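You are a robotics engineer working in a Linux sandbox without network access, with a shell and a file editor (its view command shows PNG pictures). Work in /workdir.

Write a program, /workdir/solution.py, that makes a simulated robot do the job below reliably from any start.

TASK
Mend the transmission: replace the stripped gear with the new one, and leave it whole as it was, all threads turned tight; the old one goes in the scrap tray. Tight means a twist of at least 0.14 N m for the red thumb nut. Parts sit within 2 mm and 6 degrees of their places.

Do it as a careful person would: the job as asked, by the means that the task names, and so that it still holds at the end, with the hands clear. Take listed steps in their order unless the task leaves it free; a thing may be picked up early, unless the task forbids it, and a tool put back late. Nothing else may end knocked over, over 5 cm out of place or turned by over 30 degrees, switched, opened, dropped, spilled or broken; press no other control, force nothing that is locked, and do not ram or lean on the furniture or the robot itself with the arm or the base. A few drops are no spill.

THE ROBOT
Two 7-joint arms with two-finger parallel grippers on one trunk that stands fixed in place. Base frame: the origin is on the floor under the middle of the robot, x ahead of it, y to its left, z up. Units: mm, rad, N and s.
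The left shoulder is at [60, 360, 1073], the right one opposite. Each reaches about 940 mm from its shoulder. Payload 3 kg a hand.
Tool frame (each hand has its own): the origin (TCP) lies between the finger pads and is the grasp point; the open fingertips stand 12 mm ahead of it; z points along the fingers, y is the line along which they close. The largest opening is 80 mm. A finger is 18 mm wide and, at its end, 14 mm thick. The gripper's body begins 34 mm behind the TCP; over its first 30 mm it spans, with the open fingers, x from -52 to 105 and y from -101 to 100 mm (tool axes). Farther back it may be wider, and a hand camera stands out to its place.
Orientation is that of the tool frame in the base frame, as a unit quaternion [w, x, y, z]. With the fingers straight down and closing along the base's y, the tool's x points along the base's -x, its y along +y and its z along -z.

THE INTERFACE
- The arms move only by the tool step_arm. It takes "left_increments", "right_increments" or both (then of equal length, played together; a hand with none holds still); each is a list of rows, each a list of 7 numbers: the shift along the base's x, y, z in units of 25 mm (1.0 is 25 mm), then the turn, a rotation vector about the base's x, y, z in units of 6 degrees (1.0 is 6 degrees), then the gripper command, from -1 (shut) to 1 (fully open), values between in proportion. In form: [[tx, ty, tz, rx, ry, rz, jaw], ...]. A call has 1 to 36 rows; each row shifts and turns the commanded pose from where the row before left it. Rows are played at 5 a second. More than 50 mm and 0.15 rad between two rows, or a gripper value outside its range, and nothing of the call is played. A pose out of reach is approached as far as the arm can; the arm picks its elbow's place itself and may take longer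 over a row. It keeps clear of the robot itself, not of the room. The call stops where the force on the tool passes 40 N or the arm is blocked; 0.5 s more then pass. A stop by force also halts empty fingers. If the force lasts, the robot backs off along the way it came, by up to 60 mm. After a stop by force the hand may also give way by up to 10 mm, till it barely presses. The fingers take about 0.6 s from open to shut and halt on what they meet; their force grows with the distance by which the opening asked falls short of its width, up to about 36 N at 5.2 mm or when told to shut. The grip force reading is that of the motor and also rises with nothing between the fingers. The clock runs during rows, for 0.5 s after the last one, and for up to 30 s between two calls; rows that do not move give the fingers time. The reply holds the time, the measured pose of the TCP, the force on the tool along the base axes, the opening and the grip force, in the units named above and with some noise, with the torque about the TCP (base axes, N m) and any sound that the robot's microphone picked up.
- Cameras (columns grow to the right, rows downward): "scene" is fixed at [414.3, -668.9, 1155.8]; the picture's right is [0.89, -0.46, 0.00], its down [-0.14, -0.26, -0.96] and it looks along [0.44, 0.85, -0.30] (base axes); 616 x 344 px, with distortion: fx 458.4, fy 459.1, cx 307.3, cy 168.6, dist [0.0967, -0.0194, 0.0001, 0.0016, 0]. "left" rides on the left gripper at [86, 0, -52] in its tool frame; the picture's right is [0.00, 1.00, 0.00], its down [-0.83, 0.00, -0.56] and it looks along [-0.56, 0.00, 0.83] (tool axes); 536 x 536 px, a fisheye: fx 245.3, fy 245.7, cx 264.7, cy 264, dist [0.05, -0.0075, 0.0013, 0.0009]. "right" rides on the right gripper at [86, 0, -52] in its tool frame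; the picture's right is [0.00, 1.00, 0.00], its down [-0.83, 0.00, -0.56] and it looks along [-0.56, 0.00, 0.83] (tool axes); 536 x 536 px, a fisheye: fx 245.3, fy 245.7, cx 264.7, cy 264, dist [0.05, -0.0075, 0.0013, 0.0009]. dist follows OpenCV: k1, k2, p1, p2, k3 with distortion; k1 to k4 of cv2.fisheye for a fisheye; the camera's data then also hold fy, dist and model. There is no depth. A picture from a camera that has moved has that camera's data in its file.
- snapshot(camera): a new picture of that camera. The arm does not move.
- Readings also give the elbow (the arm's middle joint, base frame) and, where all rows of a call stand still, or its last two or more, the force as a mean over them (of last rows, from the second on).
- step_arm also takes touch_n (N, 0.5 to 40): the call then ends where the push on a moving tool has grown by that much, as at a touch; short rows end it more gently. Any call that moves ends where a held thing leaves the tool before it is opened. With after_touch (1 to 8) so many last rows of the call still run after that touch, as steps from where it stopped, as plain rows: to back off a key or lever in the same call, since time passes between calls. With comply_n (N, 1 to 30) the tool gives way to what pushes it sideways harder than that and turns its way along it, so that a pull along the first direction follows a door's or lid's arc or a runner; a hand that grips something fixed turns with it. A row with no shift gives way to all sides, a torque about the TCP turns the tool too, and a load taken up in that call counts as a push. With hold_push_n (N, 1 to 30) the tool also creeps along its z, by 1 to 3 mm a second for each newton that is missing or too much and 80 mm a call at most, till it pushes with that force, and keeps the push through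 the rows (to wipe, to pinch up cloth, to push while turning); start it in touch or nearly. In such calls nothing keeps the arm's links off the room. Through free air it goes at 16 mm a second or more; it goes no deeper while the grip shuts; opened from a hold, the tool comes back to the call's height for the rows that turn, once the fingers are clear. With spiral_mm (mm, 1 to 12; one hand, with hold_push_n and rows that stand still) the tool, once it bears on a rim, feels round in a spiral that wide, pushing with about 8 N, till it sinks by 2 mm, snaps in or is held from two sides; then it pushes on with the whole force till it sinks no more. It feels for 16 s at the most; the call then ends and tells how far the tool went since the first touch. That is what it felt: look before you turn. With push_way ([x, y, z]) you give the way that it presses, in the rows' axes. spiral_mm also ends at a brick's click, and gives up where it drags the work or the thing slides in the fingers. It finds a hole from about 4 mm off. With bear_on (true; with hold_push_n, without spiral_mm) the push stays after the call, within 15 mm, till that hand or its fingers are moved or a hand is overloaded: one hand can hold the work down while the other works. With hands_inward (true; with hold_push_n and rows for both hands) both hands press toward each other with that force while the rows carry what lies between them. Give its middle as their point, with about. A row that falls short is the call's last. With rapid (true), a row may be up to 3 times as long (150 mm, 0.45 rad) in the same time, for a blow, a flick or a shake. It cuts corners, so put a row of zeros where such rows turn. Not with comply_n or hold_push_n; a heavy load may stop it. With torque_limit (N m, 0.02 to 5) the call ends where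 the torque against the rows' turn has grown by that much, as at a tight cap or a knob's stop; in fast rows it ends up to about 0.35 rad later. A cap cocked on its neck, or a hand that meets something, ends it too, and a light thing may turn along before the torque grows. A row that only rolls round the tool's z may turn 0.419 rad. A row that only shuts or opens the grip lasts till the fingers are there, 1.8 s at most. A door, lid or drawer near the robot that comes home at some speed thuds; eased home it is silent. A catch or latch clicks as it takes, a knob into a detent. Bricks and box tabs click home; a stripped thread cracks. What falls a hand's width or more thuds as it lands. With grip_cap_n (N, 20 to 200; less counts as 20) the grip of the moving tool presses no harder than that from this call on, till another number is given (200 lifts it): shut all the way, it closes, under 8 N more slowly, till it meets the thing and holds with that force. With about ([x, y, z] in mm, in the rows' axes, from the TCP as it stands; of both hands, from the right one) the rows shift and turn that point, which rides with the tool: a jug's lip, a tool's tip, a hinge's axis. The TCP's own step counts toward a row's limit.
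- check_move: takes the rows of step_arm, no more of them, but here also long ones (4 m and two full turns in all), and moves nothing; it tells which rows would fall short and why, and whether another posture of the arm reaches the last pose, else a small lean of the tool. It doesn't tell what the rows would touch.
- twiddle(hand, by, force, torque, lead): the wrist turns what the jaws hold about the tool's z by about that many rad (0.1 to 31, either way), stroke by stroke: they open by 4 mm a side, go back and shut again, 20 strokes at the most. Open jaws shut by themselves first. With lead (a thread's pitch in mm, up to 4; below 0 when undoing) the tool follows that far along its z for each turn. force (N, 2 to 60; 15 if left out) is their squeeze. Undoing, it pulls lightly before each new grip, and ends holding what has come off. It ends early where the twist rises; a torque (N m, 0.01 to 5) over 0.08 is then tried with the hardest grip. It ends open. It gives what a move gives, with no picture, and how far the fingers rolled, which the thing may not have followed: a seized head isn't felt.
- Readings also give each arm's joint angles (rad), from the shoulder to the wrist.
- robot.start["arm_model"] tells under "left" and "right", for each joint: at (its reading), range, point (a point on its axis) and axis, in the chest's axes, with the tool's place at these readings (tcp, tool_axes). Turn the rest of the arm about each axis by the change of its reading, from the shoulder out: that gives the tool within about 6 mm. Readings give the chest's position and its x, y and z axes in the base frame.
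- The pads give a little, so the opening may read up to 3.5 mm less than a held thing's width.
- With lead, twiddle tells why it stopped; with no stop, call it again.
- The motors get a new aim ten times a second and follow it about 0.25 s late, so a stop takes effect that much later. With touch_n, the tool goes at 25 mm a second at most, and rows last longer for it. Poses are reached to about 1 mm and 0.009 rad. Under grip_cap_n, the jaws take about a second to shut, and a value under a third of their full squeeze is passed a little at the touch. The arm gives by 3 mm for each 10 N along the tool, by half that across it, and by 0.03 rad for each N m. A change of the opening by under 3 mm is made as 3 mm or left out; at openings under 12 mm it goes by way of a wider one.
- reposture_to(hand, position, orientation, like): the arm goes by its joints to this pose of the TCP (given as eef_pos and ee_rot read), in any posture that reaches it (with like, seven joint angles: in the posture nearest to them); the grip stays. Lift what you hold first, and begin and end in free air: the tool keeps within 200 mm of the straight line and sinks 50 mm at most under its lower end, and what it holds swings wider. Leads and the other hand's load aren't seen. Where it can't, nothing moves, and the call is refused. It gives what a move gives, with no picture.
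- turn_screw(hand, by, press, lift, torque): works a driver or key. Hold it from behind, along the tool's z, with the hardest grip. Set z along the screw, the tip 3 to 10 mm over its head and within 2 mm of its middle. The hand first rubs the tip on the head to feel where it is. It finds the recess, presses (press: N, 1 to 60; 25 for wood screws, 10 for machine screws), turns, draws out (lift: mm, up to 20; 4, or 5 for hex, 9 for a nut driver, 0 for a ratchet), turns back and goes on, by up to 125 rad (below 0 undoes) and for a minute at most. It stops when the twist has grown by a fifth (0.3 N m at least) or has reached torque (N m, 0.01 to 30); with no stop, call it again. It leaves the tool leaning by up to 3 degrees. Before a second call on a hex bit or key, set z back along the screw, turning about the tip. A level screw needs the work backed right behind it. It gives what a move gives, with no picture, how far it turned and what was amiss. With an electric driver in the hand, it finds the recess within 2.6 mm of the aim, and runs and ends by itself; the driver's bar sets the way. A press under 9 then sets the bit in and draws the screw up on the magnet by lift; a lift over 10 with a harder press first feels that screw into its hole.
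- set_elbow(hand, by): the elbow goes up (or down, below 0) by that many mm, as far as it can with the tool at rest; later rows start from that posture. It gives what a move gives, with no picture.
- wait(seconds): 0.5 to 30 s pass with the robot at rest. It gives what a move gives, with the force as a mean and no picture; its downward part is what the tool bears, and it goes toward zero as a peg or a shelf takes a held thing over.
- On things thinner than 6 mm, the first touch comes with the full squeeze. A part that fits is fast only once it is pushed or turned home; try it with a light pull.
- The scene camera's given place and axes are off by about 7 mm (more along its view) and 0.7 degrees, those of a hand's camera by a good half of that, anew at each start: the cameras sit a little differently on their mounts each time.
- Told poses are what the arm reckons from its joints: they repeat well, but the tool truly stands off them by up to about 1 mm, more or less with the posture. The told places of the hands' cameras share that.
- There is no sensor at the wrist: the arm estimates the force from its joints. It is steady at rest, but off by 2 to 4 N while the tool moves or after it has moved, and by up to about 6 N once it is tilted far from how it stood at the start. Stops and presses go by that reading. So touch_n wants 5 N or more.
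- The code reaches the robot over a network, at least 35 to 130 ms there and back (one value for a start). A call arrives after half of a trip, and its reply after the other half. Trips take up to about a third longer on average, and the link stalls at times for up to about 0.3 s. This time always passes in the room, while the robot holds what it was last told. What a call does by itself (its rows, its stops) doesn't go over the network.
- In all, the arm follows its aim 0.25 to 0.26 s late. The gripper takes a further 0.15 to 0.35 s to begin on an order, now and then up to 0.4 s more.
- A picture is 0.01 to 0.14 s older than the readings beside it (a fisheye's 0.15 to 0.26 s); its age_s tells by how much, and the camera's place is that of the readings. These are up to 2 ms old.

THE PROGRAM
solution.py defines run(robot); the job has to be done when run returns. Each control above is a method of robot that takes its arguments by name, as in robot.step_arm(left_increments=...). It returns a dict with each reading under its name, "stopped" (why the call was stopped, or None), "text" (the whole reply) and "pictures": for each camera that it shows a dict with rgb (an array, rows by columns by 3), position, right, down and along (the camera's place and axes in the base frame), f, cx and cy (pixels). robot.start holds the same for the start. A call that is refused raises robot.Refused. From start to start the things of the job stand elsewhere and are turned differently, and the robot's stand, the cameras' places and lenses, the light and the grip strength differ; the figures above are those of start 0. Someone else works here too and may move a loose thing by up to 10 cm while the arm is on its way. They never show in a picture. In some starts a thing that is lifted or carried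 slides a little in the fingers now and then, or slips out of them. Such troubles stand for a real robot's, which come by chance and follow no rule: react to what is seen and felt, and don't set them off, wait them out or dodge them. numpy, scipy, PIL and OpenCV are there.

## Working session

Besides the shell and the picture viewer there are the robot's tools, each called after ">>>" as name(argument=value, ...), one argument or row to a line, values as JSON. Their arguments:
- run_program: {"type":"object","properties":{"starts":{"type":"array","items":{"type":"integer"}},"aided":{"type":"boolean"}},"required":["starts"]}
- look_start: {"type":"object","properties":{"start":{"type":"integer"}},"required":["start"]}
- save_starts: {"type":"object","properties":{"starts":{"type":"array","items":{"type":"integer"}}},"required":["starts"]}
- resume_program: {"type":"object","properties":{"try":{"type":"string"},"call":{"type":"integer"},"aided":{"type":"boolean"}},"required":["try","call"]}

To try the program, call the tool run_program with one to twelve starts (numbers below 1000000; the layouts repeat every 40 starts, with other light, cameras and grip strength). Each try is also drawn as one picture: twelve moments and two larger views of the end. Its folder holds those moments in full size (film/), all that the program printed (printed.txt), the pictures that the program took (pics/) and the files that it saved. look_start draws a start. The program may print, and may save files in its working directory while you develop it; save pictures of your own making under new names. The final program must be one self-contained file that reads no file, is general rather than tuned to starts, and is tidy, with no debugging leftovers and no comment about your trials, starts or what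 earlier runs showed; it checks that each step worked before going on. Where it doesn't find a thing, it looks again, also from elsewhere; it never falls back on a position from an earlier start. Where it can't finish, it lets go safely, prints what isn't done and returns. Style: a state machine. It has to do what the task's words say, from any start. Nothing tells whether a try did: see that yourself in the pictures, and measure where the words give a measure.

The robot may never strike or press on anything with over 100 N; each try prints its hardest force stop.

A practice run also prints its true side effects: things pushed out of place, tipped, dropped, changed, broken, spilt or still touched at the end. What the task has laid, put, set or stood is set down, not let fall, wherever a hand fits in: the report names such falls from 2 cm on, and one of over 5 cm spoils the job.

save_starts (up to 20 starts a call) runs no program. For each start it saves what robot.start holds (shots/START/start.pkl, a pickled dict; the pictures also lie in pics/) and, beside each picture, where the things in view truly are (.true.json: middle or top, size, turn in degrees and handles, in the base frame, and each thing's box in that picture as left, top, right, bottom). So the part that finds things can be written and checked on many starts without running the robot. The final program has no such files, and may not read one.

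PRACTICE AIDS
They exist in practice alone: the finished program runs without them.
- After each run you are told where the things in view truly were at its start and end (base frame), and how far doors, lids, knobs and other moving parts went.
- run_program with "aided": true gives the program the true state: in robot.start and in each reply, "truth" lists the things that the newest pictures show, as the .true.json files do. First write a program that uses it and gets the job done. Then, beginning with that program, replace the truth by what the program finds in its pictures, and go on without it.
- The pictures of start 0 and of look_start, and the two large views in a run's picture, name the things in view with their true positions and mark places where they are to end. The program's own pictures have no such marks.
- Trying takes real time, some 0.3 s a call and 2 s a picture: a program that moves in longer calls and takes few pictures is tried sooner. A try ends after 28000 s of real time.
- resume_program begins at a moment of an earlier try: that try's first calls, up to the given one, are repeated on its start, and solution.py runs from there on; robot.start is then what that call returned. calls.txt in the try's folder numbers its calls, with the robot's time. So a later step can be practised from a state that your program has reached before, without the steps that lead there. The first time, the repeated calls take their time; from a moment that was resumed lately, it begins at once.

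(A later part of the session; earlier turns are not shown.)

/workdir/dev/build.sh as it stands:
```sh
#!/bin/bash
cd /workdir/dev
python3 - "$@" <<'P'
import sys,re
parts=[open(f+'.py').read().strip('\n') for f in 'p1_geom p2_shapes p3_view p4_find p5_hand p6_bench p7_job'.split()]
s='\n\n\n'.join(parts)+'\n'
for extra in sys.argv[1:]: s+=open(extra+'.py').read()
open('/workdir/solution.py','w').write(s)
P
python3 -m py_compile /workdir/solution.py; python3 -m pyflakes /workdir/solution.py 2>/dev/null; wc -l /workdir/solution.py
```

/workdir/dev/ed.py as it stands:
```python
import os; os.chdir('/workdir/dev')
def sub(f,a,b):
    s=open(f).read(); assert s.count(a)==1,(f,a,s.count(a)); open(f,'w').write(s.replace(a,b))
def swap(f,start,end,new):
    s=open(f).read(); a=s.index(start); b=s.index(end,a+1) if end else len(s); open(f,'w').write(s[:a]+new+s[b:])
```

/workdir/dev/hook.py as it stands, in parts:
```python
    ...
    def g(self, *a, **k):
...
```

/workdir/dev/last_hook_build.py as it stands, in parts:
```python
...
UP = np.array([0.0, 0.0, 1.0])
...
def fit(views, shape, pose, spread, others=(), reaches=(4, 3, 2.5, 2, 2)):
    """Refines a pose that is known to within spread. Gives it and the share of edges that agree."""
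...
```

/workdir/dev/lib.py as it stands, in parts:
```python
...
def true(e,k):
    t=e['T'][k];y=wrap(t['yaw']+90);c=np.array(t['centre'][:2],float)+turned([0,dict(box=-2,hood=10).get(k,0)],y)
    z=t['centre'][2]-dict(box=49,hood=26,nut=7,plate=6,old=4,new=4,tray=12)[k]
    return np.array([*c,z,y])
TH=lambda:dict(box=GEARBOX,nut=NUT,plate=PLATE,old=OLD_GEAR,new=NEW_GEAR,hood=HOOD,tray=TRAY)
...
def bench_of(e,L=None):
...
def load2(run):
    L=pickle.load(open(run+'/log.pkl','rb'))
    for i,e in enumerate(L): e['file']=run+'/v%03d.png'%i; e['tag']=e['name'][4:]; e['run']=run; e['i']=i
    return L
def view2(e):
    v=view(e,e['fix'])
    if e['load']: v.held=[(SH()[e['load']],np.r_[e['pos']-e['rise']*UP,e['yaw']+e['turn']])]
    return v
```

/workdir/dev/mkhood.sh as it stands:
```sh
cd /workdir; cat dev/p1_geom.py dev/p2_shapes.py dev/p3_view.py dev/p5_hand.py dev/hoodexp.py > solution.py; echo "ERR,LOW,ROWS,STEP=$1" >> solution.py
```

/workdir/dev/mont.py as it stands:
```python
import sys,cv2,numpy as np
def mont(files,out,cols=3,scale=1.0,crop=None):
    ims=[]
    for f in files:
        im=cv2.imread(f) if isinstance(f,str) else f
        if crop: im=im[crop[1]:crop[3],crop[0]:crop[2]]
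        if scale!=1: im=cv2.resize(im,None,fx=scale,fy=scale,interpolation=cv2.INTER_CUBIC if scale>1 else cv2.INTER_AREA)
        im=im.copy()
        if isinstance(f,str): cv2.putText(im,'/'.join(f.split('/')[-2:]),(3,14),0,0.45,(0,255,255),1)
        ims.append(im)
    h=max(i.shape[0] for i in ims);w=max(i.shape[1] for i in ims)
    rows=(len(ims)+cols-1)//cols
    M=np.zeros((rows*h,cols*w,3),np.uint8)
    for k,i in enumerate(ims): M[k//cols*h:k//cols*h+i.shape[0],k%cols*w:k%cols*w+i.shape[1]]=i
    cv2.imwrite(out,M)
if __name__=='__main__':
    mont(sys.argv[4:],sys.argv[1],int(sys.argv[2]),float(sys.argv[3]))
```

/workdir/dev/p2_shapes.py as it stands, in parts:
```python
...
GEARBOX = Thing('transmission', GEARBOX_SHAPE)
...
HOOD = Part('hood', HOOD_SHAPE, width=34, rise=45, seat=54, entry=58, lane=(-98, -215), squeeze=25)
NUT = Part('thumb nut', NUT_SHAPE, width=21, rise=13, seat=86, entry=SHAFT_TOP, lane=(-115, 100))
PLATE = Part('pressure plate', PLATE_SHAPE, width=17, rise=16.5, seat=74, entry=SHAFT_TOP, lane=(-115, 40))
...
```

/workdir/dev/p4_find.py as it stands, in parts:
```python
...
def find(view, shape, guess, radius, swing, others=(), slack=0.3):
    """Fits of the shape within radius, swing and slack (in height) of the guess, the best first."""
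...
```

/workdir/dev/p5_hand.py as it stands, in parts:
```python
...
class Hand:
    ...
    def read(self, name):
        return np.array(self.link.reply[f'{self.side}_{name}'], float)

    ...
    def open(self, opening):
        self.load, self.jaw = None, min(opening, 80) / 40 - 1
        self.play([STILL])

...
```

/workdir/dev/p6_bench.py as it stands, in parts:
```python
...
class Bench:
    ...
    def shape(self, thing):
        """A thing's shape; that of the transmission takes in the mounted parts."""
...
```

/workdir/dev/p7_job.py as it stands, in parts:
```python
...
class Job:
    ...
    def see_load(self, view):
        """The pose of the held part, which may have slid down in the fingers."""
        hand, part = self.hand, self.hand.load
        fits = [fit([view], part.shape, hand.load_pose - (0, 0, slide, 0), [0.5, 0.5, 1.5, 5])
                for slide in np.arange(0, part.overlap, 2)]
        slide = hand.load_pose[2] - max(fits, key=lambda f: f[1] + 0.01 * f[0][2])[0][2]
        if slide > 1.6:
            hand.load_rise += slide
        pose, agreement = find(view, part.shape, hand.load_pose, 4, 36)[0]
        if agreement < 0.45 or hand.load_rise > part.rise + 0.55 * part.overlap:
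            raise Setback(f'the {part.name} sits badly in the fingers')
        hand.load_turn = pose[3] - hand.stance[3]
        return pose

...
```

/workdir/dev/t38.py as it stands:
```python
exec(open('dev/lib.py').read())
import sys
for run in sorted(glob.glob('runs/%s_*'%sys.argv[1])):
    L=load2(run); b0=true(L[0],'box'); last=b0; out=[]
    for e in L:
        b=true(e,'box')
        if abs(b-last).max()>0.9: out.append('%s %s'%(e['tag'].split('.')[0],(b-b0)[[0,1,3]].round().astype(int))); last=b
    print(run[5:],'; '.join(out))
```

```bash
cd /workdir; cat > dev/t40.py <<'P'
exec(open('/workdir/dev/lib.py').read())
from multiprocessing import Pool
runs=sorted(sum([glob.glob('runs/%s_*'%b) for b in('029','032','033','043','051')],[]))
def job(e):
    k=e['load'];part=TH()[k];v=view2(e);sh=part.shape;g=v.held[0][1];t=true(e,k)
    B,_=bench_of(e);B.board=e['board'];b=true(e,'box');b[2]=e['board'][2]
    be=find(v,B.shape(GEARBOX),b,6,0,v.held)[0][0]-true(e,'box')
    fits=[fit([v],sh,g-(0,0,d,0),[.5,.5,1.5,5]) for d in np.arange(-2,part.overlap,2)]
    out=[]
    for F in (fits[1:],fits):
        p1,a1=max(F,key=lambda f:f[1]+.01*f[0][2]);s=g[2]-p1[2]
        g2=g.copy()
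        if s>1.6: g2[2]=p1[2]
        p2,a2=find(v,sh,g2,4,36)[0]
        out+=[s,a1,*(p2-t-be)[:2],a2]
    return k,e['run'],e['i'],np.r_[(g-t)[2],out]
import os
E=[e for run in runs if os.path.exists(run+'/log.pkl') for e in load2(run) if e['load'] and e['load']!='old' and 'line_up' in e['tag'] and e['T']]
E=[e for e in E if abs(Rotation.from_quat(e['quat']).apply(UP)[2])>.99]
with Pool(2) as p: R=p.map(job,E)
pickle.dump(R,open('dev/t40.pkl','wb'))
for k in('new','plate','nut','hood'):
    A=np.array([r[3] for r in R if r[0]==k and r[3][0]<1.6]);print(k,len(A));print(' mean',A.mean(0));print(' std ',A.std(0));print(' min ',A.min(0))
    for r in R:
        if r[0]==k and (r[3][0]>=1.6 or r[3][1]>1.6 or r[3][6]>1.6 or r[3][7]<.45 or r[3][10]<.5): print('  ',r[1][5:],r[2],r[3])
P
time python3 dev/t40.py
```

```text
new 109
 mean [-0.5  -0.89  0.85  0.18  0.05  0.84 -0.91  0.85  0.18  0.05  0.84]
 std  [0.77 0.6  0.08 0.45 0.63 0.09 0.6  0.08 0.45 0.63 0.09]
 min  [-2.1  -2.05  0.5  -1.03 -1.72  0.5  -2.09  0.5  -1.03 -1.72  0.5 ]
   032_start26 38 [2.1  1.8  0.82 0.13 1.17 0.86 1.8  0.82 0.13 1.17 0.86]
   032_start26 39 [2.4  1.95 0.81 0.28 0.53 0.82 1.95 0.81 0.28 0.53 0.82]
   032_start26 40 [1.6  1.72 0.83 0.09 0.44 0.87 1.72 0.83 0.09 0.44 0.87]
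   032_start26 41 [2.2  2.07 0.79 0.55 0.35 0.82 2.07 0.79 0.55 0.35 0.82]
   032_start26 42 [2.2  1.78 0.75 0.64 0.44 0.81 1.78 0.75 0.64 0.44 0.81]
   032_start26 43 [1.5  1.91 0.77 0.34 1.34 0.84 1.91 0.77 0.34 1.34 0.84]
   032_start26 49 [ 2.2   2.7   0.83 -0.05  0.45  0.91  2.7   0.83 -0.05  0.45  0.91]
   032_start26 50 [ 2.8   2.47  0.77 -0.47  0.35  0.82  2.47  0.77 -0.47  0.35  0.82]
   032_start26 51 [ 1.7   1.87  0.85 -0.04  1.03  0.89  1.87  0.85 -0.04  1.03  0.89]
   032_start26 52 [2.7  1.97 0.82 0.19 1.03 0.84 1.97 0.82 0.19 1.03 0.84]
   032_start26 53 [ 2.3   2.16  0.86  0.3  -0.05  0.93  2.16  0.86  0.3  -0.05  0.93]
   032_start26 54 [2.7  2.33 0.84 0.15 0.12 0.87 2.33 0.84 0.15 0.12 0.87]
   032_start26 55 [ 2.4   2.27  0.82 -0.21  0.51  0.92  2.27  0.82 -0.21  0.51  0.92]
   032_start26 56 [ 2.5   2.24  0.7  -0.15  0.16  0.82  2.24  0.7  -0.15  0.16  0.82]
   051_start116 30 [ 1.8   0.85  0.85 -0.11 -1.41  0.87  0.85  0.85 -0.11 -1.41  0.87]
   051_start19 30 [ 2.3   2.71  0.89  0.27 -0.44  0.93  2.71  0.89  0.27 -0.44  0.93]
plate 90
 mean [-0.37  0.25  0.77  0.41  0.19  0.74  0.22  0.78  0.41  0.19  0.74]
 std  [0.54 0.5  0.08 0.52 0.41 0.09 0.52 0.08 0.52 0.41 0.09]
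 min  [-1.6  -0.97  0.59 -0.64 -0.6   0.56 -0.97  0.59 -0.64 -0.6   0.56]
   033_start67 66 [ 1.7   1.47  0.73 -0.12 -0.08  0.56  1.47  0.73 -0.12 -0.08  0.56]
   033_start73 45 [3.5  4.02 0.76 0.53 0.52 0.76 4.02 0.76 0.53 0.52 0.76]
nut 94
 mean [-0.5  -0.33  0.86  0.18  0.27  0.84 -0.46  0.87  0.21  0.27  0.85]
 std  [0.64 0.7  0.08 0.61 0.39 0.08 0.46 0.06 0.58 0.39 0.06]
 min  [-2.6  -1.41  0.27 -2.1  -0.61  0.27 -2.41  0.74 -1.12 -0.61  0.71]
   051_start111 41 [-2.6   5.12  0.27 -2.1   0.77  0.27 -2.41  0.74  1.55  0.45  0.73]
hood 91
 mean [-0.29 -0.31  0.79 -0.17 -0.24  0.79 -0.32  0.79 -0.17 -0.24  0.79]
 std  [0.56 0.26 0.07 0.44 0.44 0.06 0.26 0.07 0.44 0.44 0.06]
 min  [-2.2  -1.01  0.59 -1.41 -1.14  0.62 -1.01  0.59 -1.41 -1.14  0.62]
   032_start19 53 [ 7.7   8.08  0.85  0.55 -0.6   0.85  8.08  0.85  0.55 -0.6   0.85]
real	3m32.349s
user	6m29.534s
sys	0m2.353s
```

```bash
cd /workdir; grep -h -B3 "\*\* STOP" runs/0{29,32,33,43,51}_*/log.txt | cut -c1-190 | grep -B3 "passed its limit"; grep -c "passed its limit" runs/0{29,32,33,43,51}_*/log.txt | grep -v ":0"; grep -h "at right\|at left" -B3 runs/051_*/log.txt | grep -A1 "located nut" | grep "part-tcp" | awk '{print $NF}' | tr -d ']' | sort -n | tr '\n' ' '
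```

```text
282   588     located nut True [620.  -48.5 747.2 -89.7] err [-1.  -0.5 -0.8 -0. ] pic 45
289   595    at right [620.3 -48.2 760.9   0.2  -0. ] part-tcp [  0.7   0.2 -12.9]
289   595   > take_hold nut
290   596    ** STOP step_arm stopped in row 1 (right hand): the force on the tool passed its limit at 40 N (the readings are from after the stop); the commanded pose is now the measured one
runs/051_start111/log.txt:2
-14.2 -13.9 -13.9 -13.9 -13.8 -13.7 -13.5 -13.4 -13.4 -13.4 -13.3 -13.2 -12.9 -12.9 -12.9 -12.9 -12.8 -12.8 -12.8 -12.7 -12.7 -12.6 -12.6 -12.6 -12.6 -12.5 -12.5 -12.5 -12.4 -12.4 -12.4 -12.3 -12.2 -11.4     grep: runs/043_*/log.txt: No such file or directory
grep: runs/043_*/log.txt: No such file or directory
```

```bash
cd /workdir; python3 - <<'P'
import sys; sys.path.insert(0,'dev')
from ed import *
sub('p7_job.py',"for slide in np.arange(0, part.overlap, 2)]","for slide in np.arange(-2, part.overlap, 2)]")
sub('p2_shapes.py',"NUT_SHAPE, width=21, rise=13,","NUT_SHAPE, width=21, rise=14,")
P
python3 dev/t38.py 051 | cut -c1-250; ls runs/051_start19 | grep -v '^v0' ; cat runs/051_start19/*.txt | grep -v '^ *[0-9]' | head -20
```

```text
051_start111 hood_off [0 2 0]; nut_on [1 0 0]; tighten [ 0  1 -3]
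051_start116 hood_off [0 1 0]; gear_in [-1 -2 -1]; nut_on [-1 -2  0]; tighten [-1 -2 -1]
051_start130 hood_off [0 1 0]
051_start144 hood_off [0 1 0]; nut_off [-1  1  0]; tighten [ 0  0 -1]
051_start157 hood_off [0 1 0]; nut_on [0 0 0]
051_start165 hood_off [0 1 0]; nut_off [0 0 0]; nut_off [0 1 0]; plate_on [0 0 0]; nut_on [-2  0 -2]
051_start19 hood_off [0 1 0]; nut_off [-1  0  0]; nut_on [-1 -1  0]
051_start20 hood_off [0 1 0]; nut_on [0 0 0]; tighten [1 0 0]
051_start67 hood_off [0 2 0]; nut_on [-1  2  0]; tighten [-2  3 -3]; hood_on [-2  4 -3]
051_start80 hood_off [0 1 0]; nut_off [-1  1  0]; gear_out [0 1 0]; nut_on [-2 -1 -2]; tighten [-1 -1 -4]
051_start87 hood_off [0 3 0]; nut_on [ 0  3 -1]; tighten [-1  4 -3]; hood_on [ 0  4 -3]
051_start93 hood_off [0 1 0]; nut_off [-1  2  2]; nut_on [-1  1  2]
calls.txt
film
film.png
log.pkl
log.txt
pics
printed.txt
solution.py
The transmission is mended, and the stripped gear is in the scrap tray.
```

View /workdir/runs/051_start87/film.png

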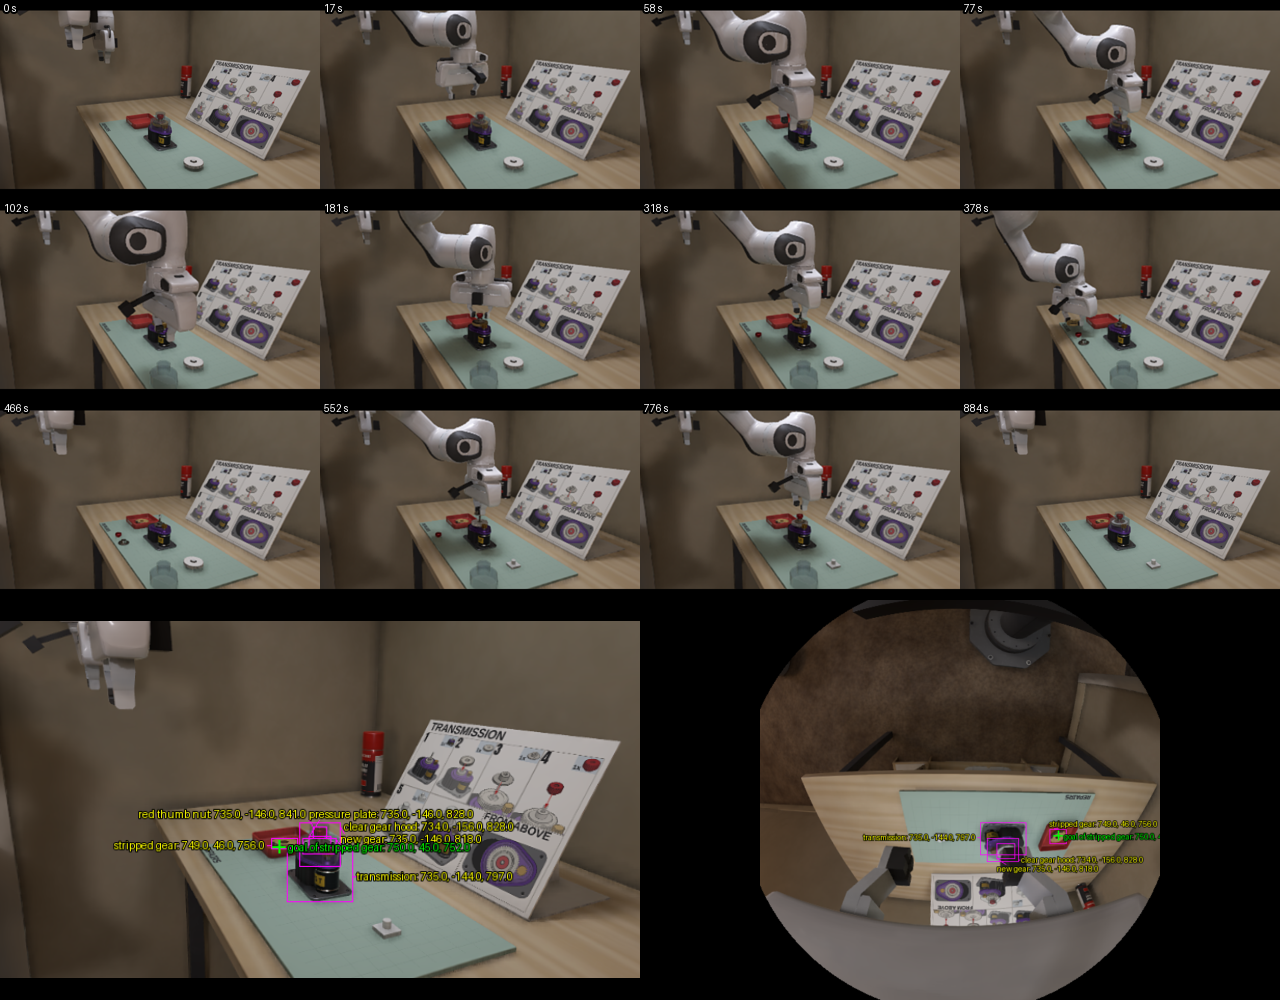

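```bash
cd /workdir; dev/build.sh hook
```

```text
1430 /workdir/solution.py
```

>>> run_program(
  starts=[201,202,203,204,206,208,209,211,212,214,215,216],
  aided=true,
)

```text
start 201: the program ran to its end; ended at 859 s after 376 calls; force stops 0; side effects: none; picture: runs/052_start201/film.png
truly, at the start (base frame, mm): new gear middle [800.0, -280.0, 759.0], turned -90.0 degrees; pressure plate middle [785.0, -100.0, 828.0], turned -90.0 degrees; red thumb nut middle [785.0, -100.0, 841.0], turned -90.0 degrees; clear gear hood middle [785.0, -110.0, 828.0], turned -90.0 degrees; stripped gear middle [785.0, -100.0, 818.0], turned -90.0 degrees; spur scrap top [800.0, 95.0, 752.0], turned -90.0 degrees; transmission middle [785.0, -98.0, 797.0], turned -90.0 degrees; scrap tray middle [800.0, 95.0, 760.0], turned -90.0 degrees; repair board middle [790.0, -100.0, 753.0], turned -90.0 degrees
truly, at the end (base frame, mm): new gear middle [785.0, -99.0, 818.0], turned -153.0 degrees; pressure plate middle [785.0, -99.0, 828.0], turned -94.0 degrees; red thumb nut middle [785.0, -99.0, 841.0], turned 100.0 degrees; clear gear hood middle [785.0, -108.0, 828.0], turned -92.0 degrees; stripped gear middle [798.0, 92.0, 756.0], turned 167.0 degrees; spur scrap top [800.0, 95.0, 752.0], turned -90.0 degrees
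The transmission is mended, and the stripped gear is in the scrap tray.

start 202: the program ran to its end; ended at 906 s after 400 calls; force stops 0; side effects: none; picture: runs/052_start202/film.png
truly, at the start (base frame, mm): new gear middle [750.0, -230.0, 759.0], turned -90.0 degrees; pressure plate middle [735.0, -50.0, 828.0], turned -90.0 degrees; red thumb nut middle [735.0, -50.0, 841.0], turned -90.0 degrees; clear gear hood middle [735.0, -60.0, 828.0], turned -90.0 degrees; stripped gear middle [735.0, -50.0, 818.0], turned -90.0 degrees; spur scrap top [750.0, 145.0, 752.0], turned -90.0 degrees; scrap tray middle [750.0, 145.0, 760.0], turned -90.0 degrees; transmission middle [735.0, -48.0, 797.0], turned -90.0 degrees; repair board middle [740.0, -50.0, 753.0], turned -90.0 degrees
truly, at the end (base frame, mm): new gear middle [735.0, -48.0, 818.0], turned -153.0 degrees; pressure plate middle [735.0, -48.0, 828.0], turned -110.0 degrees; red thumb nut middle [735.0, -48.0, 841.0], turned 134.0 degrees; clear gear hood middle [735.0, -58.0, 828.0], turned -92.0 degrees; stripped gear middle [750.0, 145.0, 756.0], turned -49.0 degrees; spur scrap top [750.0, 145.0, 752.0], turned -90.0 degrees
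The transmission is mended, and the stripped gear is in the scrap tray.

start 203: the program ran to its end; ended at 900 s after 402 calls; force stops 0; side effects: none; picture: runs/052_start203/film.png
truly, at the start (base frame, mm): new gear middle [800.0, -130.0, 759.0], turned -90.0 degrees; pressure plate middle [785.0, 50.0, 828.0], turned -90.0 degrees; red thumb nut middle [785.0, 50.0, 841.0], turned -90.0 degrees; clear gear hood middle [785.0, 40.0, 828.0], turned -90.0 degrees; stripped gear middle [785.0, 50.0, 818.0], turned -90.0 degrees; spur scrap top [800.0, 245.0, 752.0], turned -90.0 degrees; scrap tray middle [800.0, 245.0, 760.0], turned -90.0 degrees; transmission middle [785.0, 52.0, 797.0], turned -90.0 degrees; repair board middle [790.0, 50.0, 753.0], turned -90.0 degrees
truly, at the end (base frame, mm): new gear middle [785.0, 50.0, 818.0], turned -156.0 degrees; pressure plate middle [785.0, 50.0, 828.0], turned -78.0 degrees; red thumb nut middle [785.0, 51.0, 841.0], turned -177.0 degrees; clear gear hood middle [784.0, 41.0, 828.0], turned -94.0 degrees; stripped gear middle [800.0, 245.0, 756.0], turned 59.0 degrees; spur scrap top [800.0, 245.0, 752.0], turned -90.0 degrees
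While taking off the thumb nut: the thumb nut has slipped out of the fingers.
While taking off the pressure plate: the pressure plate has slipped out of the fingers.
The transmission is mended, and the stripped gear is in the scrap tray.

start 204: the program ran to its end; ended at 552 s after 252 calls; force stops 0; side effects: none; picture: runs/052_start204/film.png
truly, at the start (base frame, mm): new gear middle [800.0, -230.0, 759.0], turned -90.0 degrees; pressure plate middle [785.0, -50.0, 828.0], turned -90.0 degrees; red thumb nut middle [785.0, -50.0, 841.0], turned -90.0 degrees; clear gear hood middle [785.0, -60.0, 828.0], turned -90.0 degrees; stripped gear middle [785.0, -50.0, 818.0], turned -90.0 degrees; spur scrap top [800.0, 145.0, 752.0], turned -90.0 degrees; scrap tray middle [800.0, 145.0, 760.0], turned -90.0 degrees; transmission middle [785.0, -48.0, 797.0], turned -90.0 degrees; repair board middle [790.0, -50.0, 753.0], turned -90.0 degrees
truly, at the end (base frame, mm): new gear middle [784.0, -49.0, 818.0], turned -150.0 degrees; pressure plate middle [718.0, -24.0, 754.0], turned -52.0 degrees; red thumb nut middle [669.0, 51.0, 755.0], turned 167.0 degrees; clear gear hood middle [687.0, -276.0, 774.0], turned -89.0 degrees; stripped gear middle [800.0, 145.0, 756.0], turned 166.0 degrees; spur scrap top [800.0, 145.0, 752.0], turned -90.0 degrees
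While fitting the pressure plate: the pressure plate has slipped out of the fingers.
While fitting the pressure plate: no hand gets at the pressure plate.
While fitting the pressure plate: no hand gets at the pressure plate.
While fitting the pressure plate: no hand gets at the pressure plate.
While fitting the pressure plate: no hand gets at the pressure plate.
Not done: fitting the pressure plate; screwing on the thumb nut; tightening the thumb nut; fitting the hood; the last check.

start 206: the program ran to its end; ended at 873 s after 388 calls; force stops 0; side effects: none; picture: runs/052_start206/film.png
truly, at the start (base frame, mm): new gear middle [800.0, -230.0, 759.0], turned -90.0 degrees; pressure plate middle [785.0, -50.0, 828.0], turned -90.0 degrees; red thumb nut middle [785.0, -50.0, 841.0], turned -90.0 degrees; clear gear hood middle [785.0, -60.0, 828.0], turned -90.0 degrees; stripped gear middle [785.0, -50.0, 818.0], turned -90.0 degrees; spur scrap top [800.0, 145.0, 752.0], turned -90.0 degrees; scrap tray middle [800.0, 145.0, 760.0], turned -90.0 degrees; transmission middle [785.0, -48.0, 797.0], turned -90.0 degrees
truly, at the end (base frame, mm): new gear middle [784.0, -47.0, 818.0], turned -155.0 degrees; pressure plate middle [784.0, -48.0, 828.0], turned -92.0 degrees; red thumb nut middle [784.0, -47.0, 841.0], turned 97.0 degrees; clear gear hood middle [784.0, -57.0, 828.0], turned -91.0 degrees; stripped gear middle [799.0, 146.0, 756.0], turned 165.0 degrees; spur scrap top [800.0, 145.0, 752.0], turned -90.0 degrees
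The transmission is mended, and the stripped gear is in the scrap tray.

start 208: the program ran to its end; ended at 851 s after 361 calls; force stops 0; side effects: none; picture: runs/052_start208/film.png
truly, at the start (base frame, mm): new gear middle [750.0, -180.0, 759.0], turned -90.0 degrees; pressure plate middle [735.0, 0.0, 828.0], turned -90.0 degrees; red thumb nut middle [735.0, 0.0, 841.0], turned -90.0 degrees; clear gear hood middle [735.0, -10.0, 828.0], turned -90.0 degrees; stripped gear middle [735.0, 0.0, 818.0], turned -90.0 degrees; spur scrap top [750.0, 195.0, 752.0], turned -90.0 degrees; transmission middle [735.0, 2.0, 797.0], turned -90.0 degrees; scrap tray middle [750.0, 195.0, 760.0], turned -90.0 degrees; repair board middle [740.0, 0.0, 753.0], turned -90.0 degrees
truly, at the end (base frame, mm): new gear middle [734.0, -1.0, 818.0], turned -152.0 degrees; pressure plate middle [734.0, -1.0, 828.0], turned -93.0 degrees; red thumb nut middle [735.0, -1.0, 841.0], turned 123.0 degrees; clear gear hood middle [734.0, -11.0, 828.0], turned -90.0 degrees; stripped gear middle [749.0, 193.0, 756.0], turned -45.0 degrees; spur scrap top [750.0, 195.0, 752.0], turned -90.0 degrees
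The transmission is mended, and the stripped gear is in the scrap tray.

start 209: the program ran to its end; ended at 921 s after 386 calls; force stops 0; side effects: none; picture: runs/052_start209/film.png
truly, at the start (base frame, mm): new gear middle [750.0, -230.0, 759.0], turned -90.0 degrees; pressure plate middle [735.0, -50.0, 828.0], turned -90.0 degrees; red thumb nut middle [735.0, -50.0, 841.0], turned -90.0 degrees; clear gear hood middle [735.0, -60.0, 828.0], turned -90.0 degrees; stripped gear middle [735.0, -50.0, 818.0], turned -90.0 degrees; spur scrap top [750.0, 145.0, 752.0], turned -90.0 degrees; scrap tray middle [750.0, 145.0, 760.0], turned -90.0 degrees; transmission middle [735.0, -48.0, 797.0], turned -90.0 degrees; repair board middle [740.0, -50.0, 753.0], turned -90.0 degrees
truly, at the end (base frame, mm): new gear middle [734.0, -47.0, 818.0], turned -155.0 degrees; pressure plate middle [734.0, -47.0, 828.0], turned -97.0 degrees; red thumb nut middle [734.0, -47.0, 841.0], turned 109.0 degrees; clear gear hood middle [733.0, -57.0, 828.0], turned -93.0 degrees; stripped gear middle [751.0, 144.0, 756.0], turned -45.0 degrees; spur scrap top [750.0, 145.0, 752.0], turned -90.0 degrees
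The transmission is mended, and the stripped gear is in the scrap tray.

start 211: the program ran to its end; ended at 922 s after 431 calls; force stops 0; side effects: none; picture: runs/052_start211/film.png
truly, at the start (base frame, mm): new gear middle [750.0, -280.0, 759.0], turned -90.0 degrees; pressure plate middle [735.0, -100.0, 828.0], turned -90.0 degrees; red thumb nut middle [735.0, -100.0, 841.0], turned -90.0 degrees; clear gear hood middle [735.0, -110.0, 828.0], turned -90.0 degrees; stripped gear middle [735.0, -100.0, 818.0], turned -90.0 degrees; spur scrap top [750.0, 95.0, 752.0], turned -90.0 degrees; scrap tray middle [750.0, 95.0, 760.0], turned -90.0 degrees; transmission middle [735.0, -98.0, 797.0], turned -90.0 degrees; repair board middle [740.0, -100.0, 753.0], turned -90.0 degrees
truly, at the end (base frame, mm): new gear middle [734.0, -100.0, 818.0], turned -151.0 degrees; pressure plate middle [734.0, -100.0, 828.0], turned -93.0 degrees; red thumb nut middle [734.0, -100.0, 841.0], turned 122.0 degrees; clear gear hood middle [734.0, -109.0, 828.0], turned -90.0 degrees; stripped gear middle [750.0, 96.0, 756.0], turned 166.0 degrees; spur scrap top [751.0, 94.0, 752.0], turned -90.0 degrees
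While fitting the hood: the hood has slipped out of the fingers.
While fitting the hood: the hood has slipped out of the fingers.
The transmission is mended, and the stripped gear is in the scrap tray.

start 212: the program ran to its end; ended at 1025 s after 473 calls; force stops 0; side effects: none; picture: runs/052_start212/film.png
truly, at the start (base frame, mm): new gear middle [750.0, -280.0, 759.0], turned -90.0 degrees; pressure plate middle [735.0, -100.0, 828.0], turned -90.0 degrees; red thumb nut middle [735.0, -100.0, 841.0], turned -90.0 degrees; clear gear hood middle [735.0, -110.0, 828.0], turned -90.0 degrees; stripped gear middle [735.0, -100.0, 818.0], turned -90.0 degrees; spur scrap top [750.0, 95.0, 752.0], turned -90.0 degrees; scrap tray middle [750.0, 95.0, 760.0], turned -90.0 degrees
truly, at the end (base frame, mm): new gear middle [735.0, -102.0, 818.0], turned -156.0 degrees; pressure plate middle [735.0, -102.0, 828.0], turned -114.0 degrees; red thumb nut middle [735.0, -101.0, 841.0], turned 105.0 degrees; clear gear hood middle [735.0, -111.0, 828.0], turned -91.0 degrees; stripped gear middle [747.0, 93.0, 756.0], turned 94.0 degrees; spur scrap top [750.0, 95.0, 752.0], turned -90.0 degrees
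The transmission is mended, and the stripped gear is in the scrap tray.

start 214: the program ran to its end; ended at 957 s after 426 calls; force stops 0; side effects: none; picture: runs/052_start214/film.png
truly, at the start (base frame, mm): new gear middle [800.0, -330.0, 759.0], turned -90.0 degrees; pressure plate middle [785.0, -150.0, 828.0], turned -90.0 degrees; red thumb nut middle [785.0, -150.0, 841.0], turned -90.0 degrees; clear gear hood middle [785.0, -160.0, 828.0], turned -90.0 degrees; stripped gear middle [785.0, -150.0, 818.0], turned -90.0 degrees; spur scrap top [800.0, 45.0, 752.0], turned -90.0 degrees; scrap tray middle [800.0, 45.0, 760.0], turned -90.0 degrees; transmission middle [785.0, -148.0, 797.0], turned -90.0 degrees
truly, at the end (base frame, mm): new gear middle [785.0, -150.0, 818.0], turned 28.0 degrees; pressure plate middle [785.0, -150.0, 828.0], turned -75.0 degrees; red thumb nut middle [785.0, -150.0, 841.0], turned 104.0 degrees; clear gear hood middle [785.0, -159.0, 828.0], turned -91.0 degrees; stripped gear middle [784.0, 45.0, 756.0], turned 95.0 degrees; spur scrap top [800.0, 45.0, 752.0], turned -90.0 degrees
While taking off the pressure plate: the pressure plate has slipped out of the fingers.
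While taking off the pressure plate: the pressure plate has slipped out of the fingers.
The transmission is mended, and the stripped gear is in the scrap tray.

start 215: the program ran to its end; ended at 883 s after 375 calls; force stops 0; side effects: none; picture: runs/052_start215/film.png
truly, at the start (base frame, mm): new gear middle [750.0, -180.0, 759.0], turned -90.0 degrees; pressure plate middle [735.0, 0.0, 828.0], turned -90.0 degrees; red thumb nut middle [735.0, 0.0, 841.0], turned -90.0 degrees; clear gear hood middle [735.0, -10.0, 828.0], turned -90.0 degrees; stripped gear middle [735.0, 0.0, 818.0], turned -90.0 degrees; spur scrap top [750.0, 195.0, 752.0], turned -90.0 degrees; scrap tray middle [750.0, 195.0, 760.0], turned -90.0 degrees; transmission middle [735.0, 2.0, 797.0], turned -90.0 degrees; repair board middle [740.0, 0.0, 753.0], turned -90.0 degrees
truly, at the end (base frame, mm): new gear middle [735.0, 0.0, 818.0], turned -156.0 degrees; pressure plate middle [735.0, 0.0, 828.0], turned -99.0 degrees; red thumb nut middle [735.0, 0.0, 841.0], turned 162.0 degrees; clear gear hood middle [734.0, -9.0, 828.0], turned -93.0 degrees; stripped gear middle [750.0, 195.0, 756.0], turned -44.0 degrees; spur scrap top [750.0, 195.0, 752.0], turned -90.0 degrees
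The transmission is mended, and the stripped gear is in the scrap tray.

start 216: the program ran to its end; ended at 879 s after 373 calls; force stops 0; side effects: none; picture: runs/052_start216/film.png
truly, at the start (base frame, mm): new gear middle [750.0, -230.0, 759.0], turned -90.0 degrees; pressure plate middle [735.0, -50.0, 828.0], turned -90.0 degrees; red thumb nut middle [735.0, -50.0, 841.0], turned -90.0 degrees; clear gear hood middle [735.0, -60.0, 828.0], turned -90.0 degrees; stripped gear middle [735.0, -50.0, 818.0], turned -90.0 degrees; spur scrap top [750.0, 145.0, 752.0], turned -90.0 degrees; scrap tray middle [750.0, 145.0, 760.0], turned -90.0 degrees; transmission middle [735.0, -48.0, 797.0], turned -90.0 degrees; repair board middle [740.0, -50.0, 753.0], turned -90.0 degrees
truly, at the end (base frame, mm): new gear middle [735.0, -49.0, 818.0], turned -154.0 degrees; pressure plate middle [735.0, -49.0, 828.0], turned -95.0 degrees; red thumb nut middle [735.0, -49.0, 841.0], turned 106.0 degrees; clear gear hood middle [735.0, -59.0, 828.0], turned -92.0 degrees; stripped gear middle [750.0, 145.0, 756.0], turned -45.0 degrees; spur scrap top [750.0, 145.0, 752.0], turned -90.0 degrees
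The transmission is mended, and the stripped gear is in the scrap tray.
```

```bash
cd /workdir; grep -n -A45 "> plate_on" runs/052_start204/log.txt | head -60 | cut -c1-230; for s in 203 211 212 214; do echo == $s; grep -n "SETBACK\|TRUTH MOVED\|HEARD" runs/052_start$s/log.txt | cut -c1-200; done
```

```text
76:227   515  > plate_on
77-227   515   > reach_for plate [783.4 -48.6 846.1]
78-231   522     located plate True [667.6  -9.3 748.1   0.2] err [-1.4 -0.3  0.1  0. ] pic 37
79-234   528     located plate True [668.1  -8.9 748.1   0.2] err [-0.9  0.1  0.1  0. ] pic 38
80-241   535    at right [668.2  -9.3 764.5  -0.    0.2] part-tcp [  0.8   0.3 -16.5]
81-241   535   > take_hold plate
82-244   540   > line_up 0
83-245   541    ** STOP step_arm stopped in row 5 (right hand): the held thing left the tool; the commanded pose is now the measured one
84-245   541    ** HEARD thud
85-245   541    !! SETBACK the pressure plate has slipped out of the fingers | hand [744.  -35.7 886.9   0.1   0.1] | stopped in row 5 (right hand): the held thing left the tool; the commanded pose is now the measured one
86-245   541  > recover
87-245   541   > let_go
88:246   542  > plate_on
89-246   542   > reach_for plate [783.4 -48.6 846.1]
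90-246   542    !! SETBACK no hand gets at the pressure plate | hand [744.5 -35.4 886.8   0.1   0.1] | None
91-246   542  > recover
92:247   544  > plate_on
93-247   544   > reach_for plate [783.4 -48.6 846.1]
94-247   544    !! SETBACK no hand gets at the pressure plate | hand [744.5 -35.4 886.8   0.1   0.1] | None
95-247   544  > recover
96:248   545  > plate_on
97-248   545   > reach_for plate [783.4 -48.6 846.1]
98-248   545    !! SETBACK no hand gets at the pressure plate | hand [744.5 -35.4 886.8   0.1   0.1] | None
99-248   545  > recover
100:249   546  > plate_on
101-249   546   > reach_for plate [783.4 -48.6 846.1]
102-249   546    !! SETBACK no hand gets at the pressure plate | hand [744.5 -35.4 886.8   0.1   0.1] | None
103-249   546  > recover
104-252   552  END cpu 29 {'new': array([  0.,  -1.,  66., -60.]), 'plate': array([-66.,  24.,   0.,  38.]), 'nut': array([-115.,   99.,    0., -103.]), 'hood': array([ -97.2, -218. ,    0. ,    1. ]), 'old': array([  16.,  193., 
== 203
15: 43    76    ** HEARD pop
31: 80   296    ** HEARD thud
32: 80   296    !! SETBACK the thumb nut has slipped out of the fingers | hand [670.5 -48.6 888.1   0.2  -0.2] | stopped in row 12 (left hand): the held thing left the tool; the commanded pose is now 
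53:122   354     !! SETBACK the pressure plate has slipped out of the fingers | hand [669.7  11.8 820.5  -0.1  -0.2] | stopped in row 6 (left hand): the held thing left the tool; the commanded pose is
130:322   707   ** TRUTH MOVED box [-1. -1.  0.] yaw -90.0 -92.0 tilt 0
159:388   882   ** HEARD snap
== 211
15: 42    74    ** HEARD pop
95:273   566    ** TRUTH MOVED nut [ -6. -85.   0.] yaw -174.0 -169.0 tilt 0
132:364   838    !! SETBACK the hood has slipped out of the fingers | hand [ 635.9 -315.1  822.1   -0.2   -0.1] | stopped in row 6 (right hand): the held thing left the tool; the commanded pose is now
142:383   861    ** HEARD thud
143:383   861    !! SETBACK the hood has slipped out of the fingers | hand [ 636.4 -315.4  916.5    0.2   -0.2] | stopped in row 6 (right hand): the held thing left the tool; the commanded pose is now
159:417   904   ** HEARD snap
== 212
15: 43    74    ** HEARD pop
16: 44    75    ** TRUTH MOVED hood [0. 3. 8.] yaw -90.0 -90.0 tilt 0
60:188   461    ** TRUTH MOVED old [-3. -2.  0.] yaw 93.0 94.0 tilt 0
96:268   589    ** TRUTH MOVED plate [ 33. -76.   0.] yaw -89.0 -95.0 tilt 0
168:459  1007   ** HEARD snap
== 214
15: 43    78    ** HEARD pop
41:110   344     !! SETBACK the pressure plate has slipped out of the fingers | hand [ 669.6 -108.8  773.4   -0.1    0.1] | stopped in row 8 (right hand): the held thing left the tool; the commanded p
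51:125   365    !! SETBACK the pressure plate has slipped out of the fingers | hand [ 670.3 -109.1  799.4    0.1   -0.2] | stopped in row 7 (right hand): the held thing left the tool; the commanded po
156:412   939   ** HEARD snap
```

View /workdir/runs/052_start204/film.png

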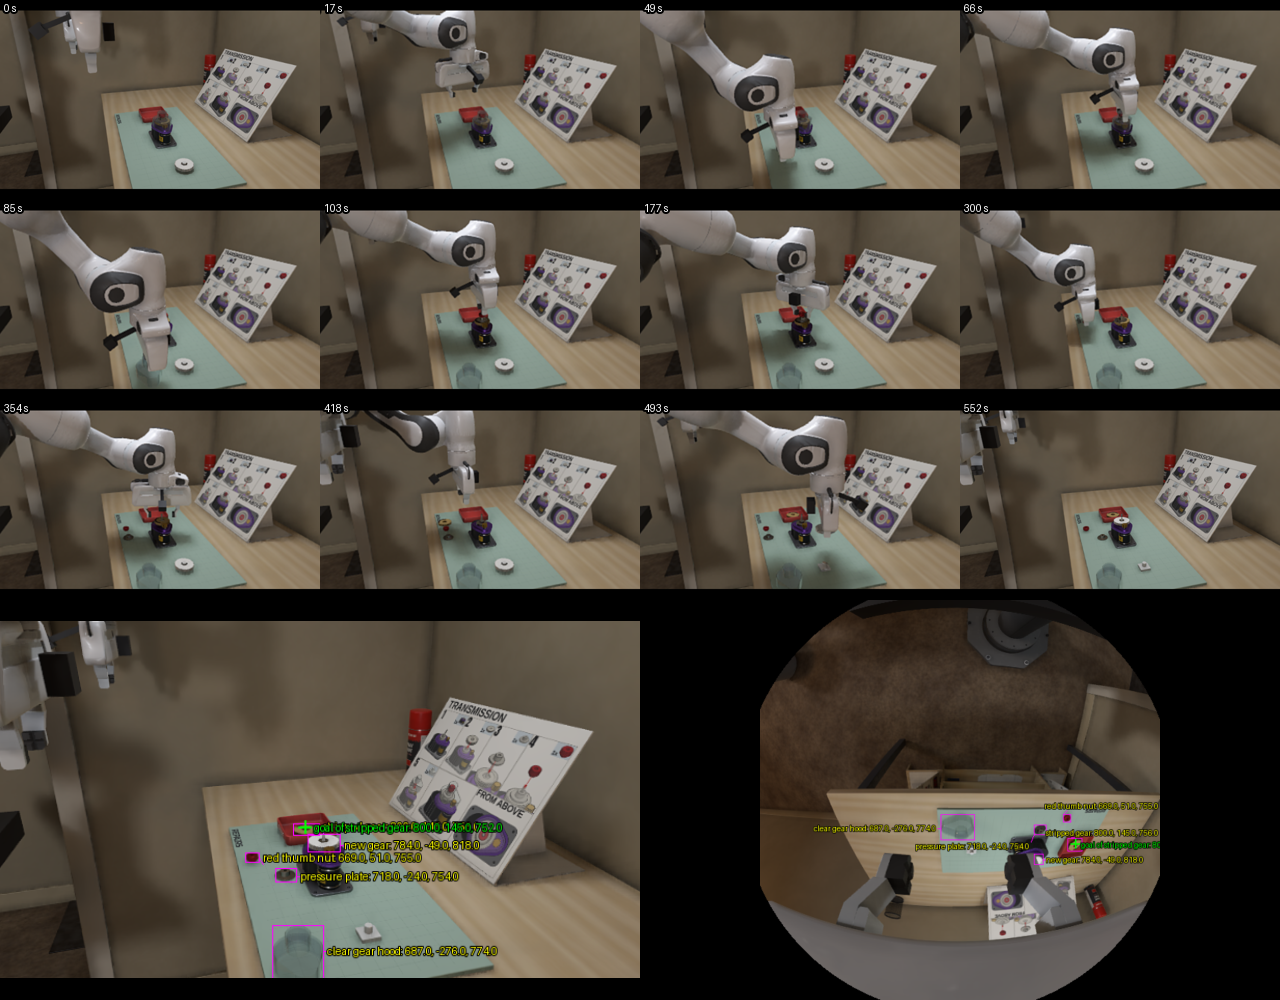

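```bash
cd /workdir; for f in runs/0{29,32,33,51,52}_*/log.txt; do grep -H "SETBACK.*slipped" $f | sed 's/runs.//; s/.log.txt//; s/!! SETBACK the//; s/has slipped out of the fingers//; s/stopped in//; s/(right hand).*//; s/(left hand).*//' | tr -s ' ' | cut -c1-120; done; cat dev/t37.py
```

```text
029_start3: 46 84 hood | hand [687.3 164.6 820.1 -0.2 -0. ] | row 8 
029_start31: 96 322 pressure plate | hand [637.1 -33.6 858.9 15.1 -0.2] | row 3 
029_start6:280 593 thumb nut | hand [676.6 -29.6 880. -0. 0.5] | row 6 
032_start19:103 331 pressure plate | hand [619.4 26. 885.5 0.2 -0. ] | row 7 
032_start19:122 356 pressure plate | hand [618.9 27. 853.8 0. 0. ] | row 3 
032_start19:362 849 hood | hand [ 636.4 -163.9 912. 0.2 0. ] | row 6 
032_start26: 80 299 thumb nut | hand [669.9 -77. 796. -0.2 0.1] | row 8 
032_start3:102 323 pressure plate | hand [671. -24.9 884.7 -0.1 0.2] | None
033_start20:108 344 pressure plate | hand [620.1 25.8 815.4 -0.3 -0.3] | row 7 
033_start20:272 590 thumb nut | hand [619.2 -34.7 877.4 0.5 0.3] | row 6 
033_start47: 76 292 thumb nut | hand [ 638.8 -136.6 886.6 39.3 -0.4] | row 28 
033_start73: 77 292 thumb nut | hand [659. -88.8 888.3 79.9 -0. ] | row 22 
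033_start73:100 324 thumb nut | hand [620.5 -84.7 886.6 -15. -19.9] | row 3 
051_start116:328 809 hood | hand [ 658.7 -171.2 916.3 0.1 0.1] | row 3 
051_start20:228 523 pressure plate | hand [620.7 -8.4 792.3 -0. -0.1] | row 6 
052_start203: 80 296 thumb nut | hand [670.5 -48.6 888.1 0.2 -0.2] | row 12 
052_start203:122 354 pressure plate | hand [669.7 11.8 820.5 -0.1 -0.2] | row 6 
052_start204:245 541 pressure plate | hand [744. -35.7 886.9 0.1 0.1] | row 5 
052_start211:364 838 hood | hand [ 635.9 -315.1 822.1 -0.2 -0.1] | row 6 
052_start211:383 861 hood | hand [ 636.4 -315.4 916.5 0.2 -0.2] | row 6 
052_start214:110 344 pressure plate | hand [ 669.6 -108.8 773.4 -0.1 0.1] | row 8 
052_start214:125 365 pressure plate | hand [ 670.3 -109.1 799.4 0.1 -0.2] | row 7 
exec(open('dev/mc.py').read().split("if __name__")[0])
for N in NS:
    out=[]
    for part in (OLD_GEAR,NEW_GEAR,PLATE,NUT,HOOD):
        job=setup(N,part);B=job.bench
        goal=B.places[TRAY][:3] if part is OLD_GEAR else B.places[GEARBOX][:3]+98*UP
        h,s=job.choose_grip(part,goal)
        out.append('%s %s %s y%d t%d'%(part.name[:5],(B.places[part]-B.places[GEARBOX])[:2].astype(int),h.side[0],s[3],s[4]))
    job=setup(N,OLD_GEAR);B=job.bench;del B.places[OLD_GEAR];h=job.hand=job.nearest(B.places[TRAY]);h.load,h.load_rise=OLD_GEAR,13
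    tray=B.places[TRAY];spots = [placed([(x, y, TRAY_FLOOR)], tray)[0] for x, y in product((0, -8, 8, -16, 16), repeat=2)]
    s=job.choose_spot(sorted(spots, key=lambda spot: gap(spot, tray)), TILTS[:5])
    print(N,' | '.join(out),'tray',h.side[0],(s[:2]-tray[:2]),s[3:])
```

```bash
cd /workdir; cat dev/mc.py; cat dev/z0.py
```

```text
exec(open('dev/lib.py').read())
START=pickle.load(open(sorted(glob.glob('shots/*/start.pkl'))[0],'rb'))
class Robot:
    start=START
    class Refused(Exception): pass
NS=[(785,50),(785,-50),(785,-100),(785,-150),(735,50),(735,0),(735,-50),(735,-100),(735,-150)]
WT=np.array([2,4,4,2,1,5,15,6,1])/40
def setup(N,stage):
    job=Job(Robot);b=np.r_[N,748,0.];B=job.bench=Bench(b+[5,0,0,0])
    B.places={GEARBOX:b,TRAY:b+[15,195,0,0],NEW_GEAR:b+[15,-180,7,0],PEG:b+[15,-180,0,0]}
    inward=job.nearest(b).inward; job.hand=job.nearest(b)
    def park(p):
        B.mounted.pop(p,None);B.places.pop(p,None)
        wish=b[:2]+np.multiply(p.lane,(1,inward)); r=np.hypot(*p.shape.skin[:,:2].T).max()+8
        taker=job.nearest(B.places[TRAY] if p is OLD_GEAR else b)
        s=[s for s in B.free_spots(wish,r) if taker.reaches(stance_at(s+(12,0,0)))][0]
        B.places[p]=np.r_[s,0]
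    for p in (HOOD,NUT,PLATE): park(p)
    if stage is OLD_GEAR: park(OLD_GEAR); return job
    del B.mounted[OLD_GEAR]; B.places[OLD_GEAR]=B.places[TRAY]+[0,0,4,0]
    for p in (NEW_GEAR,PLATE,NUT,HOOD):
        if p is stage: return job
        del B.places[p]; B.mounted[p]=p.seat
def displaced(job,part,rng,margin=8):
    B=job.bench; p0=B.places[part].copy(); tree=KDTree(B.obstacles(but=part)[:,:2])
    while True:
        p=p0+np.r_[turned([rng.uniform(40,100),0],rng.uniform(0,360)),0,0]; p[2]=748
        sk=placed(part.shape.skin,p)
        if B.off_board(sk).max()>0 or B.in_tray(p) or tree.query(sk[:,:2])[0].min()<margin: continue
        if outside(turned((p-B.places[GEARBOX])[:2],0),BASE)<0: continue
        return p
if __name__=='__main__':
    rng=np.random.default_rng(0)
    for part in (OLD_GEAR,NEW_GEAR,PLATE,NUT,HOOD):
        bad=[];tilts=[];n=150
        for i in range(n):
            N=NS[rng.choice(9,p=WT)];job=setup(N,part);B=job.bench
            B.places[part]=displaced(job,part,rng)
            goal=B.places[TRAY][:3] if part is OLD_GEAR else B.places[GEARBOX][:3]+98*UP
            try: h,s=job.choose_grip(part,goal); tilts.append(abs(s[4]))
            except Setback:
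                hood=B.places.pop(HOOD) if part is not HOOD else None
                try: job.choose_grip(part,goal); ok='hood'
                except Setback: ok='BOX'
                bad.append((N,tuple((B.places[part]-B.places[GEARBOX])[:2].round()),ok))
        print(part.name,len(bad),'of',n,dict(zip(*np.unique(tilts,return_counts=True))));[print('   ',b) for b in bad]
import numpy as np
from scipy.spatial.transform import Rotation as R
def run(robot):
    side='right' if robot.start['right_eef_pos'][2]<robot.start['left_eef_pos'][2] else 'left'
    last={}
    F=open('log.txt','w',buffering=1)
    np.set_printoptions(suppress=True,precision=1)
    def rep(tag,r):
        for t in r.get('truth') or []: last[t['name']]=t
        g=lambda n:(last.get(n,{}).get('centre'),last.get(n,{}).get('tilt'))
        print(tag,'t %.1f'%r['time'],np.round(r[side+'_eef_pos'],1),'F',r[side+'_ft_force'],'T',r[side+'_torque'],'w',r[side+'_gripper_width'],r[side+'_grasp_force'],'hood',*g('clear gear hood'),'box',*g('transmission'),r.get('heard') or '',(r.get('stopped') or '')[:80],file=F)
        return r
    def step(d,jaw,n=1,still=0,**k):
        d=np.r_[d,np.zeros(6-len(d))]/([25]*3+[6]*3)/n
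        return robot.step_arm(**{side+'_increments':[[*map(float,d),jaw]]*n+[[0,0,0,0,0,0,jaw]]*still},**k)
    jaw=robot.start[side+'_gripper_width']/40-1
```

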